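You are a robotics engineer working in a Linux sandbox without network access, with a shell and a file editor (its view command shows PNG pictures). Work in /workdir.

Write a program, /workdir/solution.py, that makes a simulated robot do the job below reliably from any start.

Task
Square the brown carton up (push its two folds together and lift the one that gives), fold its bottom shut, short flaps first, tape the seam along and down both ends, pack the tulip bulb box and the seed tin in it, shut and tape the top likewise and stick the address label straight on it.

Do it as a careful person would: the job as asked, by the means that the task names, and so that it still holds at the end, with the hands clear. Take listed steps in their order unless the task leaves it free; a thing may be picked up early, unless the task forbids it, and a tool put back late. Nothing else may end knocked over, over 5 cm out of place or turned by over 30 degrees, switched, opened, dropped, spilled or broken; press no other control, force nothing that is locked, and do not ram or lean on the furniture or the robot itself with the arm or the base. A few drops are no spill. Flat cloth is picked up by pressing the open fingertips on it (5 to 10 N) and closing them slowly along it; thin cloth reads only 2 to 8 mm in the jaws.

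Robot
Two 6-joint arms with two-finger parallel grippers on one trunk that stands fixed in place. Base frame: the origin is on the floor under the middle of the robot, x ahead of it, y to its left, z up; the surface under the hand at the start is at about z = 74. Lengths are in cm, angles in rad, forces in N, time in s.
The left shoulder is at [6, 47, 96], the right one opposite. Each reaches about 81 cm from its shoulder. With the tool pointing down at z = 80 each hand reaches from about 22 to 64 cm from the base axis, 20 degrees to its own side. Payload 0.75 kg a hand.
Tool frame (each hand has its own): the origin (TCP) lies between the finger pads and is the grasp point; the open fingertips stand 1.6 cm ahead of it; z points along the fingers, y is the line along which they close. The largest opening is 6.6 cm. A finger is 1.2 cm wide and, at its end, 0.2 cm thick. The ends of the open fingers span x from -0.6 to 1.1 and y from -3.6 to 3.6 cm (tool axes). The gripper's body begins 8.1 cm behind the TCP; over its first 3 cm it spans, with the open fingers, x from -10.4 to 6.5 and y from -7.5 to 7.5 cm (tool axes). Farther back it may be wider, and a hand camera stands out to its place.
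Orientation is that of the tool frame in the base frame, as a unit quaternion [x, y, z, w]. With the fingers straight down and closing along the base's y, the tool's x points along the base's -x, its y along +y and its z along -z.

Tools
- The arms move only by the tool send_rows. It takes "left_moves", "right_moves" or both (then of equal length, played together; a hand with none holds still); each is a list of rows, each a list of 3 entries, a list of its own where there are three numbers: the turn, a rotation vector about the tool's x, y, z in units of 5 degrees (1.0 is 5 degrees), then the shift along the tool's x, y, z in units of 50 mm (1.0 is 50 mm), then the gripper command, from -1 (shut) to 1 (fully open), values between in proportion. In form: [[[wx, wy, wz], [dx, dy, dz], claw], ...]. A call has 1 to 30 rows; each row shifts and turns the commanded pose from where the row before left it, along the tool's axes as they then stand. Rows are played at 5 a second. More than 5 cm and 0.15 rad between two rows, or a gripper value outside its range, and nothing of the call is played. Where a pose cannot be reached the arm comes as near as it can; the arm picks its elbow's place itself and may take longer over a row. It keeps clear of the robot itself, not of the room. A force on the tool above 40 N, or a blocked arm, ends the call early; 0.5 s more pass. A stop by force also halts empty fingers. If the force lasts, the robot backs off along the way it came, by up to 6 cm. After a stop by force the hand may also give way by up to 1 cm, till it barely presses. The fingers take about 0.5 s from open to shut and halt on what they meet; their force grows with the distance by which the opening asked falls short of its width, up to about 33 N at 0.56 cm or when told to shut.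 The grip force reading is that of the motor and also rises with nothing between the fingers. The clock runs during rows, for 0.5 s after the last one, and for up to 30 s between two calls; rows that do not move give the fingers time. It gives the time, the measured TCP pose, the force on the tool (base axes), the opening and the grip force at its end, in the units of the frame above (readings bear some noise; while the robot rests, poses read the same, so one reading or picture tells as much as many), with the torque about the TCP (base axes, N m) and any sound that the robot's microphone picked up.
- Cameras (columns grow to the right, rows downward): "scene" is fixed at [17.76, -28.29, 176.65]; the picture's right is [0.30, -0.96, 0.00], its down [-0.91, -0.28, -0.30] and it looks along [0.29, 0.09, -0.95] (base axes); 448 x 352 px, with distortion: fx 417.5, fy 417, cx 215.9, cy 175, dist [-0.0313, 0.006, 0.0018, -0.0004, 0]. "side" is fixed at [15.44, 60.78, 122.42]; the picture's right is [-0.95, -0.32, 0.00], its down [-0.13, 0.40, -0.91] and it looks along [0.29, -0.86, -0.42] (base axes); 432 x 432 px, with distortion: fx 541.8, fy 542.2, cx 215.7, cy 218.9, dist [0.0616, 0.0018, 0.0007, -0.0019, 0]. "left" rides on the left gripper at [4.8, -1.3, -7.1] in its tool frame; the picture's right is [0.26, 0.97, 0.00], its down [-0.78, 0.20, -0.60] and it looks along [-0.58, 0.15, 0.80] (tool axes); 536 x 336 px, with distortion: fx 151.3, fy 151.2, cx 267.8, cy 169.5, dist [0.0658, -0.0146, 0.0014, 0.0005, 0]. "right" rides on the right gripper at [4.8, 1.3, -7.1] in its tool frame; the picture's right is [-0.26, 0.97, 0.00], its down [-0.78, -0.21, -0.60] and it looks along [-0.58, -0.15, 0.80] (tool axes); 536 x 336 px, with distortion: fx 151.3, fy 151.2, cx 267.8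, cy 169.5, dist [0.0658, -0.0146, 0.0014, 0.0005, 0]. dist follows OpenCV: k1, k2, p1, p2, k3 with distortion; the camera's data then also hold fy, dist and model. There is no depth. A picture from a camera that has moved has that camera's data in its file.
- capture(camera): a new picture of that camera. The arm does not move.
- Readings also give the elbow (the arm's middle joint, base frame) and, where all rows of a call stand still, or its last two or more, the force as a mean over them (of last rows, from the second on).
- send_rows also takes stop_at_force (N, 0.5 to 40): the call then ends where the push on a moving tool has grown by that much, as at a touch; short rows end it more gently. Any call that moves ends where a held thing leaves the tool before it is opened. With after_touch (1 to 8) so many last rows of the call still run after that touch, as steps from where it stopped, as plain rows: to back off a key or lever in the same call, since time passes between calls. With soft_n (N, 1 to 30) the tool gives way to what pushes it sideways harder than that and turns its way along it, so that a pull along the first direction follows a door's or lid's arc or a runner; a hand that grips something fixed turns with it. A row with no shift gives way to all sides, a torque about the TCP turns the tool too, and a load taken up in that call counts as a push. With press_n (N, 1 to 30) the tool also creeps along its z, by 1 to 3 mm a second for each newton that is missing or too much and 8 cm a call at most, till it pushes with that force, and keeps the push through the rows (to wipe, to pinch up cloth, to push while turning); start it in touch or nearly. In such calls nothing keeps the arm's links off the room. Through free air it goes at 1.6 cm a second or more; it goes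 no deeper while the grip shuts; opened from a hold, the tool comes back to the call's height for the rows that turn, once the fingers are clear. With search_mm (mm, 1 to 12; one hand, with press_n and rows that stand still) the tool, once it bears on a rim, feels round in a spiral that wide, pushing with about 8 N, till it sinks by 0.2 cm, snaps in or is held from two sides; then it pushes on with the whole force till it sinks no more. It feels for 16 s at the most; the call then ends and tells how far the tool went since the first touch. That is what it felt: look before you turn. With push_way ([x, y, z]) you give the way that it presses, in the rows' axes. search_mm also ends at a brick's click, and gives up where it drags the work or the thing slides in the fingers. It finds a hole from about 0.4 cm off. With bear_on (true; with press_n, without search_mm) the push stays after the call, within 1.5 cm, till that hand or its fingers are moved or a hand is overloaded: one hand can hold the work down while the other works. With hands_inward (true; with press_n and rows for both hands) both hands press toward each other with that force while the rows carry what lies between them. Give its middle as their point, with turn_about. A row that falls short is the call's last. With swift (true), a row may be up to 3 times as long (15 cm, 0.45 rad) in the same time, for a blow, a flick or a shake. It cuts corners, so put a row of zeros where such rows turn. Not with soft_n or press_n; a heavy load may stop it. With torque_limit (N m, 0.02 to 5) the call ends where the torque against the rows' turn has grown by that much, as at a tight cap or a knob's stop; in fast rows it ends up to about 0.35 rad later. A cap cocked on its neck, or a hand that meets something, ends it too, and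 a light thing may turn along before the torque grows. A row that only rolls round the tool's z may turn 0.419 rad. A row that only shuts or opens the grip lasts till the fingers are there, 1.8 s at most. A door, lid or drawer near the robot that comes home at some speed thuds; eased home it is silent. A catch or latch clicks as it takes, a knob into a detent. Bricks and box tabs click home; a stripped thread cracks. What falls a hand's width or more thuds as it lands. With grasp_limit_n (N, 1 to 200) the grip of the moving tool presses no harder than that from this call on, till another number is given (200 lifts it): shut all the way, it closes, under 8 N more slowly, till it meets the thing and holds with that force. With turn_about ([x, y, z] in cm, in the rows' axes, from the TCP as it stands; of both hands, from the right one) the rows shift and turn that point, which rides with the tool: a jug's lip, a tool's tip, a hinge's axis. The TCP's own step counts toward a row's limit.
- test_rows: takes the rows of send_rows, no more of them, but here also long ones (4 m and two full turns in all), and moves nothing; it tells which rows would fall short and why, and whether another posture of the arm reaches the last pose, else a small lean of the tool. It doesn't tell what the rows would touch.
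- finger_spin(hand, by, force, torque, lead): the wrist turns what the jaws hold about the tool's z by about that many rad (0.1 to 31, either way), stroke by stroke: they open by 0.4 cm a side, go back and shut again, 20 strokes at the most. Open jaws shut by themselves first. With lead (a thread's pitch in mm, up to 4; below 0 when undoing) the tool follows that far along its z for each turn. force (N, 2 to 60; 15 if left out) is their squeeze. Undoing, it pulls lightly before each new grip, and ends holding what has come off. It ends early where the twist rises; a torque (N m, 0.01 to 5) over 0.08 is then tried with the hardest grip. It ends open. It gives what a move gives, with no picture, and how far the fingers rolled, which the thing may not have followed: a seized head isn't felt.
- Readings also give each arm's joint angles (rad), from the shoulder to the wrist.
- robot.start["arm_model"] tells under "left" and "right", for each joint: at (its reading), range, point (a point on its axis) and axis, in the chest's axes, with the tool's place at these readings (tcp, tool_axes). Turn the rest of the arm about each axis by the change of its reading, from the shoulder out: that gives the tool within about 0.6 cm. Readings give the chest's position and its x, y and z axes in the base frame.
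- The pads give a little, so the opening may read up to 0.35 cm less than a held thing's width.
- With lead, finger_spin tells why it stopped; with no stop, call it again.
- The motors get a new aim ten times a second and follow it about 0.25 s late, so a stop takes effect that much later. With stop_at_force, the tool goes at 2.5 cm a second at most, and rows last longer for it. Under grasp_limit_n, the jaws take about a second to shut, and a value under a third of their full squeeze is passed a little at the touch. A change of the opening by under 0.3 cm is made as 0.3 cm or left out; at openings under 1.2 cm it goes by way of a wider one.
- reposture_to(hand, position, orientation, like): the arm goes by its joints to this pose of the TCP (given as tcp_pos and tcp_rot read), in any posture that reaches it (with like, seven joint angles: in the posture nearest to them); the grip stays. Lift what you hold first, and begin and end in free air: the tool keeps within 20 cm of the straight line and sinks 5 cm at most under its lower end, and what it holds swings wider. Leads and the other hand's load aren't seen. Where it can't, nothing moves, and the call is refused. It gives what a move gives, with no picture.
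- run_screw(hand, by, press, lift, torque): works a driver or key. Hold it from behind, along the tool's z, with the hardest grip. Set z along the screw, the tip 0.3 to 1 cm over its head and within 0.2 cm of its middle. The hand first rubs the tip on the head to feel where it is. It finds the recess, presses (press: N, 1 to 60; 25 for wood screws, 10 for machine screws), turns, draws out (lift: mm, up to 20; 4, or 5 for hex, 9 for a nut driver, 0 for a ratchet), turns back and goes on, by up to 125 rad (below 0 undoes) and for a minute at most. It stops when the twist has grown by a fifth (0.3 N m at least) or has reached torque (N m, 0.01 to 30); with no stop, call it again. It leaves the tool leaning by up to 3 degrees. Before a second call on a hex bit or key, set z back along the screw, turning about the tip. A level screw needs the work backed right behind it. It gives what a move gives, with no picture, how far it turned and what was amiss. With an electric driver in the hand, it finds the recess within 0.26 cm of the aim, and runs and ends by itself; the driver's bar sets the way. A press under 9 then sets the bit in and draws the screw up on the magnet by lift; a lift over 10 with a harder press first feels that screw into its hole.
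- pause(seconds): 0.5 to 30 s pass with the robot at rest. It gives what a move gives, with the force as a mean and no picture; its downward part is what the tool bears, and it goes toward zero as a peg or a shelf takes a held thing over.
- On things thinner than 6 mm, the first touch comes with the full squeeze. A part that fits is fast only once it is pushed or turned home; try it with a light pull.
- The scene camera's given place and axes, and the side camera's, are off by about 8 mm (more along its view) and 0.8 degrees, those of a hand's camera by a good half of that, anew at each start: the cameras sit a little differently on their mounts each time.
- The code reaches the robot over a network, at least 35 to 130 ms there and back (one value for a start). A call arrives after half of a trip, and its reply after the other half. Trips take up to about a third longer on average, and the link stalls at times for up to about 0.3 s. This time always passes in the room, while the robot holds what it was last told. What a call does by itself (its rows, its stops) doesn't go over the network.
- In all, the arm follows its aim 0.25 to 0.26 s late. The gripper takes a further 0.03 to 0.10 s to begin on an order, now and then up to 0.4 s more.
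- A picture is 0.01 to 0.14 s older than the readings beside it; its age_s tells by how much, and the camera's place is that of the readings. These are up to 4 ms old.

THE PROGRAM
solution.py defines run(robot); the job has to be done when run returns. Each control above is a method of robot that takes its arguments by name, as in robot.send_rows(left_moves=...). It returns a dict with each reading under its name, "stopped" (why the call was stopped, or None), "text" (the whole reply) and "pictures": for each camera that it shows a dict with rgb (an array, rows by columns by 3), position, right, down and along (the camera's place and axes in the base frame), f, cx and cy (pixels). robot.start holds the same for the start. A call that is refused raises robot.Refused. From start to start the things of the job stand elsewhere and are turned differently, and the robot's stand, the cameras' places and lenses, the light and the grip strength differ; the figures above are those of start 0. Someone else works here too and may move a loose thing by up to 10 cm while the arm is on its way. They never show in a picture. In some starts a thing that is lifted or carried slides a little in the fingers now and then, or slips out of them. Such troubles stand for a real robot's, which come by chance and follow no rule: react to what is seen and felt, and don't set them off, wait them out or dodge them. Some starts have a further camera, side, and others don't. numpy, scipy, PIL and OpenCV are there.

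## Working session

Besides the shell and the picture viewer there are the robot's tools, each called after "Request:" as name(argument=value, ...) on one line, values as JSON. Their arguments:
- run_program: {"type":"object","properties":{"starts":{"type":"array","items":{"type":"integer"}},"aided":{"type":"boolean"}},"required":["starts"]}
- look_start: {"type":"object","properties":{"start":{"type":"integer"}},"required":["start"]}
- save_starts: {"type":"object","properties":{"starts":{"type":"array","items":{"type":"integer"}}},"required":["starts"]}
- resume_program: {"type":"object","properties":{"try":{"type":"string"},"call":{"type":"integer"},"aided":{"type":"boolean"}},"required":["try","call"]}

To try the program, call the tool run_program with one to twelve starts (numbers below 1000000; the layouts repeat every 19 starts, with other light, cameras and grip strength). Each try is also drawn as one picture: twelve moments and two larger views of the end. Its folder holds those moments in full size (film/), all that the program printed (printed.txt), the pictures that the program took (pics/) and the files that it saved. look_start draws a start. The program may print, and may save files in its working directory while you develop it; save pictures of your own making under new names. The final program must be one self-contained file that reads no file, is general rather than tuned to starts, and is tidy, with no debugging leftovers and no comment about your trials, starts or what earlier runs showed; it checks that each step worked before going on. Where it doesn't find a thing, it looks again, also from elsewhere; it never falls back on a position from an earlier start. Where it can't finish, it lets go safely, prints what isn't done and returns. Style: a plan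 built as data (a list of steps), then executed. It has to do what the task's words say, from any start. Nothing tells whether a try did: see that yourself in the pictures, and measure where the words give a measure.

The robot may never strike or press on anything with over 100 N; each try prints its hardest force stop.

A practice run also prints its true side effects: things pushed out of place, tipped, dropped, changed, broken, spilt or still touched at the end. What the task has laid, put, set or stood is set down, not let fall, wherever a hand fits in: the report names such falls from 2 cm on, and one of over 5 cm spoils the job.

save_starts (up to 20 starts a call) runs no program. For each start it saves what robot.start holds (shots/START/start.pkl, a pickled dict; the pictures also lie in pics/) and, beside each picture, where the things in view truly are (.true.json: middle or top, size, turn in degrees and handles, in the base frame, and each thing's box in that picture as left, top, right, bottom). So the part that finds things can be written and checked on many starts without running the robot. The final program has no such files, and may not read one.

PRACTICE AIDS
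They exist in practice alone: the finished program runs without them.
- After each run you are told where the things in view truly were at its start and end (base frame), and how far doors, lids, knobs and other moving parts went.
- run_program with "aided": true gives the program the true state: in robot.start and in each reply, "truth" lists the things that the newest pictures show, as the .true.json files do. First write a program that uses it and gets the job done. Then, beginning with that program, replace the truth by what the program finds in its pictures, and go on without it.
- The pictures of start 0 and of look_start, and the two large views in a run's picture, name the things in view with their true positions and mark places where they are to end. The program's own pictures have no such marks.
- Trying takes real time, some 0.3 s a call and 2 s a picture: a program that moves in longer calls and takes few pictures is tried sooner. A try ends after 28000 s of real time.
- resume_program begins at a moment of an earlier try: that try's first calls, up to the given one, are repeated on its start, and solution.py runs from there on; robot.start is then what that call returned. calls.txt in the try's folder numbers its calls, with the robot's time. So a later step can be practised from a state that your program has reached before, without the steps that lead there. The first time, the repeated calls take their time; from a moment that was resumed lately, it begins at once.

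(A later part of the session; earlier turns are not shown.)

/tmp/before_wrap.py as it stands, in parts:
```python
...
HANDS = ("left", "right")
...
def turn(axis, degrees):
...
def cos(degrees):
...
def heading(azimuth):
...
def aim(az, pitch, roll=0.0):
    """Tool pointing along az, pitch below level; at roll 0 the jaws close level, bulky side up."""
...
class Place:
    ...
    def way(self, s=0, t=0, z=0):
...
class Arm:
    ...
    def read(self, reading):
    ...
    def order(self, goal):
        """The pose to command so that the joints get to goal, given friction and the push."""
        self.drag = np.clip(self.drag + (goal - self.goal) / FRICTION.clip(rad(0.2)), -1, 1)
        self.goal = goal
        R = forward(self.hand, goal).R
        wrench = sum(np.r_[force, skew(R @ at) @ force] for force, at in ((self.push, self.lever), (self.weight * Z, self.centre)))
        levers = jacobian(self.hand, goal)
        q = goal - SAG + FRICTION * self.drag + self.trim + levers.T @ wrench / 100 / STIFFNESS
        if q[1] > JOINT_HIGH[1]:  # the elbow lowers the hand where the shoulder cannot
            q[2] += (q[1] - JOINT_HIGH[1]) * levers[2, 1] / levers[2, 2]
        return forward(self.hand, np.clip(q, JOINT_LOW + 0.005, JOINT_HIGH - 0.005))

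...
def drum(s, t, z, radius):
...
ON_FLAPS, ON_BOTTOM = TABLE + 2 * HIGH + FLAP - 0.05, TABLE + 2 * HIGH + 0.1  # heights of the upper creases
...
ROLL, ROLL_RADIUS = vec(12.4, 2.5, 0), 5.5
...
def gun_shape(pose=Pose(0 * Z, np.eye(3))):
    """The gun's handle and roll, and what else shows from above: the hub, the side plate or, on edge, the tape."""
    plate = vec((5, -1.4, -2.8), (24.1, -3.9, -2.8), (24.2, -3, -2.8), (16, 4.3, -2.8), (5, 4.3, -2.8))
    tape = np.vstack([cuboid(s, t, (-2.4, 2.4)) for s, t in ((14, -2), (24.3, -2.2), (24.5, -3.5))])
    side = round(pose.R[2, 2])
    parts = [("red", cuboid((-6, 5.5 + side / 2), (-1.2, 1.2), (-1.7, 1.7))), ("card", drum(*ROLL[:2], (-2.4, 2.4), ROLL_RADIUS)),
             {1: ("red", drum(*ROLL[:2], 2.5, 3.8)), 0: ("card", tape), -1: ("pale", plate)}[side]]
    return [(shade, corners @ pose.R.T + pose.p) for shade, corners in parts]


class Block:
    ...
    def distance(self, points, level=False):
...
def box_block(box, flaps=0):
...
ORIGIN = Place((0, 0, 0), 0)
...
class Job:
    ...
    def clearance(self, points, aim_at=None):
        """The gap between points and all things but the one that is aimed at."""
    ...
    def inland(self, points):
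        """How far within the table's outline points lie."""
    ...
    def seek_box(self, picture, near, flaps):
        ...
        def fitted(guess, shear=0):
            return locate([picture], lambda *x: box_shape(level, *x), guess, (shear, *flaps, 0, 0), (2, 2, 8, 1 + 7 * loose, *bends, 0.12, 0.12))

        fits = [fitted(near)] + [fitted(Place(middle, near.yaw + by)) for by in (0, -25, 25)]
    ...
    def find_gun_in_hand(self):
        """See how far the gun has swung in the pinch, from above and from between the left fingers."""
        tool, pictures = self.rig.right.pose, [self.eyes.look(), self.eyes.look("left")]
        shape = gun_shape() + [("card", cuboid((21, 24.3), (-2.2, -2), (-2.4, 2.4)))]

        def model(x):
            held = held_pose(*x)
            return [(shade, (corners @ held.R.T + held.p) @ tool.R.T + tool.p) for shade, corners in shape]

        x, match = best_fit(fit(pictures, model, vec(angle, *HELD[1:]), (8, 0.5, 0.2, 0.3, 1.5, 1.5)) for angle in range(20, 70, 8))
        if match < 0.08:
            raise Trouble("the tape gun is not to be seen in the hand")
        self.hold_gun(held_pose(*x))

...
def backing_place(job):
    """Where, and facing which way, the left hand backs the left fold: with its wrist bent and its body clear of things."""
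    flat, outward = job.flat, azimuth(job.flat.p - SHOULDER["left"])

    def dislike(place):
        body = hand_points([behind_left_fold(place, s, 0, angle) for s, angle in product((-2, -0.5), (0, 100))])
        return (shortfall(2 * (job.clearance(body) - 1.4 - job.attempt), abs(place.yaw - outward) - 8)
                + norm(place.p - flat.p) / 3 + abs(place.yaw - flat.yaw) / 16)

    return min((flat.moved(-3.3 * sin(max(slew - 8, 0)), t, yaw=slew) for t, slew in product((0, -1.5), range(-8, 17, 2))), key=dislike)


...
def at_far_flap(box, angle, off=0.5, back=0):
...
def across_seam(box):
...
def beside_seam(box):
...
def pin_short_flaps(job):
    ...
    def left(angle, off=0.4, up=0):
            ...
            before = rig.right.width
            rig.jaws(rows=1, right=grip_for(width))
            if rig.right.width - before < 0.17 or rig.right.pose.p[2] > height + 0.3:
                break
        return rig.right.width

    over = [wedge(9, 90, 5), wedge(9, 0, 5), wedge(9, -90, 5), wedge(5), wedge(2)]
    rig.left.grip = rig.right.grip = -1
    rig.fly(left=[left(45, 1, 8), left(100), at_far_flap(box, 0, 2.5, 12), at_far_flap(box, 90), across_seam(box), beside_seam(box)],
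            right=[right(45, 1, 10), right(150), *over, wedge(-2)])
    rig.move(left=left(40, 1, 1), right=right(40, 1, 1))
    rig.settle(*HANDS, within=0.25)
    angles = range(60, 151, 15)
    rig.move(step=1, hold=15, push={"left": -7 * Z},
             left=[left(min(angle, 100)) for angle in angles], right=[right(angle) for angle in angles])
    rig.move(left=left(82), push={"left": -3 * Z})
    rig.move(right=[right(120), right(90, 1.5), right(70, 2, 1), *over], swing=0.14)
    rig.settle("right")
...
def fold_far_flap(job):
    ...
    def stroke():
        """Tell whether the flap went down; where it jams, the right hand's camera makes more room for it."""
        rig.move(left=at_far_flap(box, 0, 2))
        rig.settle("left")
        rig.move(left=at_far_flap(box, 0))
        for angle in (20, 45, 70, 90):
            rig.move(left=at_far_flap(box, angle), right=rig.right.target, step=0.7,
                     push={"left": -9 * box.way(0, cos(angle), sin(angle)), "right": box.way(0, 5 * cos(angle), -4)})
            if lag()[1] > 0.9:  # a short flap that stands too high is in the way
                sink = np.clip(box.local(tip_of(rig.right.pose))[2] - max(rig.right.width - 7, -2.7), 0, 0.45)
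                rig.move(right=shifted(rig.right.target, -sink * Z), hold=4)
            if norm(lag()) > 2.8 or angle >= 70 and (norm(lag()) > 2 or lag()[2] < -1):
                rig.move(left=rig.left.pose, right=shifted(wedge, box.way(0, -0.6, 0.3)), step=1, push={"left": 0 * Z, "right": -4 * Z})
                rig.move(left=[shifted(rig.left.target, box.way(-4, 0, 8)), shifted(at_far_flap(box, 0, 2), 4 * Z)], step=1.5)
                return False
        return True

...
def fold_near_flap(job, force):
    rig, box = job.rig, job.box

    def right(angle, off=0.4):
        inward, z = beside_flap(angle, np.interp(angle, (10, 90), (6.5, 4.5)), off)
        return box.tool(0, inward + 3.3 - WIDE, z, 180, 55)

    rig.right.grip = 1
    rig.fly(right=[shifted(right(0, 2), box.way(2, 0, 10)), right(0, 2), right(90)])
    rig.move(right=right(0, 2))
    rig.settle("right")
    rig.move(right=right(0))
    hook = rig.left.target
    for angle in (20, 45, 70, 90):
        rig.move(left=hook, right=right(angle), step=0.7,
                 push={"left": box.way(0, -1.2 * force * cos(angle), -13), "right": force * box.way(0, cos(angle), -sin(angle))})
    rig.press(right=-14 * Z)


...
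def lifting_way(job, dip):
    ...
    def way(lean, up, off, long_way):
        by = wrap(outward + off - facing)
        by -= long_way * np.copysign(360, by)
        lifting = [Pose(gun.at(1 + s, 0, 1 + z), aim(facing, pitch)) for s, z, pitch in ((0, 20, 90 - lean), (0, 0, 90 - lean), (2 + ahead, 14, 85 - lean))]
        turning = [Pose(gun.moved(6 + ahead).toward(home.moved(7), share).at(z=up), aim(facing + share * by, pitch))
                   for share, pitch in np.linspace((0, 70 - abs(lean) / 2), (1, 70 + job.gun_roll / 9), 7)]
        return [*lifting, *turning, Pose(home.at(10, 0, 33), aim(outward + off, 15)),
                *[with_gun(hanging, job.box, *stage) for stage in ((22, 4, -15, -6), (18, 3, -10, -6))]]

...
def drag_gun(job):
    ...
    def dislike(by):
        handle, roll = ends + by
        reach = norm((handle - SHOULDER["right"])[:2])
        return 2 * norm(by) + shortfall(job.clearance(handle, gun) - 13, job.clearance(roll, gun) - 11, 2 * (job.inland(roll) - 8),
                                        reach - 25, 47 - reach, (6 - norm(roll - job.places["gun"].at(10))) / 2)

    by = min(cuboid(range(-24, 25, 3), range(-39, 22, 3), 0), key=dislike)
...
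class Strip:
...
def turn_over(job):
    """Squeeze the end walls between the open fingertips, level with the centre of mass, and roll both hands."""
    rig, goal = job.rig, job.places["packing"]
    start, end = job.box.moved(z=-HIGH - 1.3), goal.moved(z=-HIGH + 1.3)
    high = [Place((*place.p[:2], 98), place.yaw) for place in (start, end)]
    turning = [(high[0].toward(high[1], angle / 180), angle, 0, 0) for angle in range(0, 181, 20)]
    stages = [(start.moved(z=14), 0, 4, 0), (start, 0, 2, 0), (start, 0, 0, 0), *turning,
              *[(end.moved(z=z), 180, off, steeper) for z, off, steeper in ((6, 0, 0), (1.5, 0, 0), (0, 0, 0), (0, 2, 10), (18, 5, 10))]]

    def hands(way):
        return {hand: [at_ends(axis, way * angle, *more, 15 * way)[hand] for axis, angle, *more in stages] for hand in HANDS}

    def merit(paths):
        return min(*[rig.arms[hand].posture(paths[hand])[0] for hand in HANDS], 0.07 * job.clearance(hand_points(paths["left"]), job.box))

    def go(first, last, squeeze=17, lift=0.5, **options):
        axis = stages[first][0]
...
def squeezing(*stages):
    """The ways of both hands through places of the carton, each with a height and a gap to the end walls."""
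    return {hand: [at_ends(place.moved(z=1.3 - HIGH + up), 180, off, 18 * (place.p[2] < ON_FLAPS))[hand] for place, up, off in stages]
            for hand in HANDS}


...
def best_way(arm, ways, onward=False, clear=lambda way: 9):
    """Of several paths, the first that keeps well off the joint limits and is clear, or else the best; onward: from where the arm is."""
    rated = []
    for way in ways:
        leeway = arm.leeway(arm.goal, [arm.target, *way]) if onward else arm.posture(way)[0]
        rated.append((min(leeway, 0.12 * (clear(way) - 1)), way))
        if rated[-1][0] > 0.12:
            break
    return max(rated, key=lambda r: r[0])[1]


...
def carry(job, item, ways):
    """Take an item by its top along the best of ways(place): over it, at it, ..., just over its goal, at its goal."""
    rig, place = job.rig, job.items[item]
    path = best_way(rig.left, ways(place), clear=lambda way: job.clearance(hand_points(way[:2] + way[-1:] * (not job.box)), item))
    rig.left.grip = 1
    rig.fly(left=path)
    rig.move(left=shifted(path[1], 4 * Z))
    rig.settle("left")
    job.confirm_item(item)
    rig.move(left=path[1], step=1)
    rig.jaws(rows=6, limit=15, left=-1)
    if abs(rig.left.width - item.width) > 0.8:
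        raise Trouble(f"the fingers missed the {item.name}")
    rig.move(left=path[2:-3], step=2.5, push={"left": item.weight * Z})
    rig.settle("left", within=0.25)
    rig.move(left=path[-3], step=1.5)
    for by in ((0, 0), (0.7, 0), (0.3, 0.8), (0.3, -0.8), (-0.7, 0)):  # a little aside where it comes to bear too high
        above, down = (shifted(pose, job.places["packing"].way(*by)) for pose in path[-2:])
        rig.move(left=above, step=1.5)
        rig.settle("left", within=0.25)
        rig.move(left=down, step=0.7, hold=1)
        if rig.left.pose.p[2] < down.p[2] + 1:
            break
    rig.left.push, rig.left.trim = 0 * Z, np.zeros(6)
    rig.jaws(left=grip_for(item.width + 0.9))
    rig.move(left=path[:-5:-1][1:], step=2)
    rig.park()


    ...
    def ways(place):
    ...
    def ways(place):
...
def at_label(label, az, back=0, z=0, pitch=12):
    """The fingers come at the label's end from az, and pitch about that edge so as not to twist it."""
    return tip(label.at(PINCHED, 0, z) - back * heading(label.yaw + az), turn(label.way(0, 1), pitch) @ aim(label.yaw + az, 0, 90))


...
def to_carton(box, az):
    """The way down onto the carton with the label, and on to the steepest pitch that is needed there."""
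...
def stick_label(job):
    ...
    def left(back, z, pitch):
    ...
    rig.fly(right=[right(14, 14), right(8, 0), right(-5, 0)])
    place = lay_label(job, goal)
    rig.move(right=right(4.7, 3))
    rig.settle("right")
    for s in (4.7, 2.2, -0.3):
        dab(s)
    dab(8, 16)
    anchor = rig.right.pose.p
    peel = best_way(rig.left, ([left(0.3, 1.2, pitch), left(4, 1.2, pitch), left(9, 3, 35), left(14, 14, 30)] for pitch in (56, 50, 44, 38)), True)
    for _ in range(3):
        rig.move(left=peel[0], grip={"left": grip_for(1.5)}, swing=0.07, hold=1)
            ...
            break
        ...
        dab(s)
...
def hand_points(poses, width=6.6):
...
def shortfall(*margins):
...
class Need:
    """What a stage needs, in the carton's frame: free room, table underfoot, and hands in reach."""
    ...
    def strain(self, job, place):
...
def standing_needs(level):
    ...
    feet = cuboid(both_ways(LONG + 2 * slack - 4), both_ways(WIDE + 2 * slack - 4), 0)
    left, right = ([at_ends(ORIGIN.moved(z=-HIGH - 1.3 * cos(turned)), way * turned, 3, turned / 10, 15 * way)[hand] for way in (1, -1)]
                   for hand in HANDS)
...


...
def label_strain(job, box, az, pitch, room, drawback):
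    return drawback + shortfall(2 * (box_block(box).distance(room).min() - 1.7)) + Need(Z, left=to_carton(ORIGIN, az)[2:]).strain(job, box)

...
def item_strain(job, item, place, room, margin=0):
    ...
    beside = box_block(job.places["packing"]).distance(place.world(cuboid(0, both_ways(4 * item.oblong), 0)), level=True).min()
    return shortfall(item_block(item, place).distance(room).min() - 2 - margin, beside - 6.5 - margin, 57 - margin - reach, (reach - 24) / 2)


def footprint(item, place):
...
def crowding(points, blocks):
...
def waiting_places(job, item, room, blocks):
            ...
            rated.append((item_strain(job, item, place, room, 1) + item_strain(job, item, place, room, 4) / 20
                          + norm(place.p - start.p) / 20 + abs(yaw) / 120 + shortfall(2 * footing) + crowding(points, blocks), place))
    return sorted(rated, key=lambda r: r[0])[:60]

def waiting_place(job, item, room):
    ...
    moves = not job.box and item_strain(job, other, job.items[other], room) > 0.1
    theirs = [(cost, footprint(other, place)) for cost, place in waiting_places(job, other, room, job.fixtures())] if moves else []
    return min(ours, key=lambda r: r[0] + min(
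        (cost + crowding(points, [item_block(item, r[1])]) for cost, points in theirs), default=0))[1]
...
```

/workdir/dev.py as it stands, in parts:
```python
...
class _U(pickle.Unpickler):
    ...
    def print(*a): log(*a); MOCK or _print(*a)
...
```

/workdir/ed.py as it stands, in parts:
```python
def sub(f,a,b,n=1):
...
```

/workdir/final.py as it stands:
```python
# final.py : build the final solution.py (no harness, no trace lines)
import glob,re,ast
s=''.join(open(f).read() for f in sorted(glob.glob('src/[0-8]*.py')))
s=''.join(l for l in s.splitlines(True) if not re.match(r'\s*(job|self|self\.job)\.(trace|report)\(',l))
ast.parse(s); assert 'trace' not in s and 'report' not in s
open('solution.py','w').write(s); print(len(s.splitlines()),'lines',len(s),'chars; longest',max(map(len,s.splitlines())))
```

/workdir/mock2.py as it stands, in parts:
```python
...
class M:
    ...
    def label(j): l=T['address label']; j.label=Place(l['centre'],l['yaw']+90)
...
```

```bash
cd /workdir && cat > /tmp/p.py <<'E'
from ed import *
sub('45','guess, (shear, *flaps, 0, 0), (2, 2, 8,','guess,\n                          (shear, *flaps, 0, 0), (2, 2, 8,')
sub('55','t, yaw=slew) for t, slew in','t, yaw=slew)\n                for t, slew in')
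sub('60','box.way(0, -0.6, 0.3)), step=1, push=','box.way(0, -0.6, 0.3)), step=1,\n                         push=')
sub('65','aim(facing, pitch)) for s, z, pitch in ((0, 20','aim(facing, pitch))\n                   for s, z, pitch in ((0, 20')
sub('70','180, off, steeper) for z, off, steeper in ((6','180, off, steeper)\n                for z, off, steeper in ((6')
sub('70','for hand in HANDS], 0.07 * job','for hand in HANDS],\n                   0.07 * job')
sub('70','"""Of several paths, the first that keeps well off the joint limits and is clear, or else the best; onward: from where the arm is."""','"""The first path that is clear and well off the joint limits, or else the best; onward: from where the arm is."""')
sub('75','left(14, 14, 30)] for pitch in','left(14, 14, 30)]\n                               for pitch in')
sub('80','15 * way)[hand] for way in (1, -1)]','15 * way)[hand]\n                    for way in (1, -1)]')
sub('80','    return drawback + shortfall(2 * (box_block(box).distance(room).min() - 1.7)) + Need(Z, left=to_carton(ORIGIN, az)[2:]).strain(job, box)','    return (drawback + shortfall(2 * (box_block(box).distance(room).min() - 1.7))\n            + Need(Z, left=to_carton(ORIGIN, az)[2:]).strain(job, box))')
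sub('80','beside - 6.5 - margin, 57 - margin','beside - 6.5 - margin,\n                     57 - margin')
sub('20','@ force] for force, at in ((self.push','@ force]\n                     for force, at in ((self.push')
sub('40','(-1.7, 1.7))), ("card", drum(*ROLL[:2], (-2.4','(-1.7, 1.7))),\n             ("card", drum(*ROLL[:2], (-2.4')
sub('45','1.5, 1.5)) for angle in range(20, 70, 8))','1.5, 1.5))\n                            for angle in range(20, 70, 8))')
sub('60','at_far_flap(box, 90), across_seam(box), beside_seam(box)],','at_far_flap(box, 90),\n                  across_seam(box), beside_seam(box)],')
sub('60','cos(angle), -13), "right": force','cos(angle), -13),\n                       "right": force')
sub('65','job.clearance(roll, gun) - 11, 2 * (job.inland(roll) - 8),\n                                        reach - 25, 47 - reach, (6','job.clearance(roll, gun) - 11,\n                                        2 * (job.inland(roll) - 8), reach - 25, 47 - reach,\n                                        (6')
sub('70','(place.p[2] < ON_FLAPS))[hand] for place, up, off in stages]','(place.p[2] < ON_FLAPS))[hand]\n                   for place, up, off in stages]')
sub('70','ways(place), clear=lambda way: job.clearance(hand_points(way[:2]','ways(place),\n                    clear=lambda way: job.clearance(hand_points(way[:2]')
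sub('75','heading(label.yaw + az), turn(label.way(0, 1), pitch)','heading(label.yaw + az),\n               turn(label.way(0, 1), pitch)')
sub('80','+ shortfall(2 * footing) + crowding(points, blocks), place))','+ shortfall(2 * footing)\n                          + crowding(points, blocks), place))')
sub('80','footprint(other, place)) for cost, place in waiting','footprint(other, place))\n              for cost, place in waiting')
E
PYTHONPATH=. python3 /tmp/p.py; python3 final.py; python3 -c "
import ast
a=ast.dump(ast.parse(open('/tmp/before_wrap.py').read().replace('Of several paths, the first that keeps well off the joint limits and is clear, or else the best','The first path that is clear and well off the joint limits, or else the best')));b=ast.dump(ast.parse(open('solution.py').read()));print(a==b)"; cp -r src /tmp/src_138; cp solution.py /tmp/solution_138.py
```

```text
2619 lines 121720 chars; longest 132
True
```

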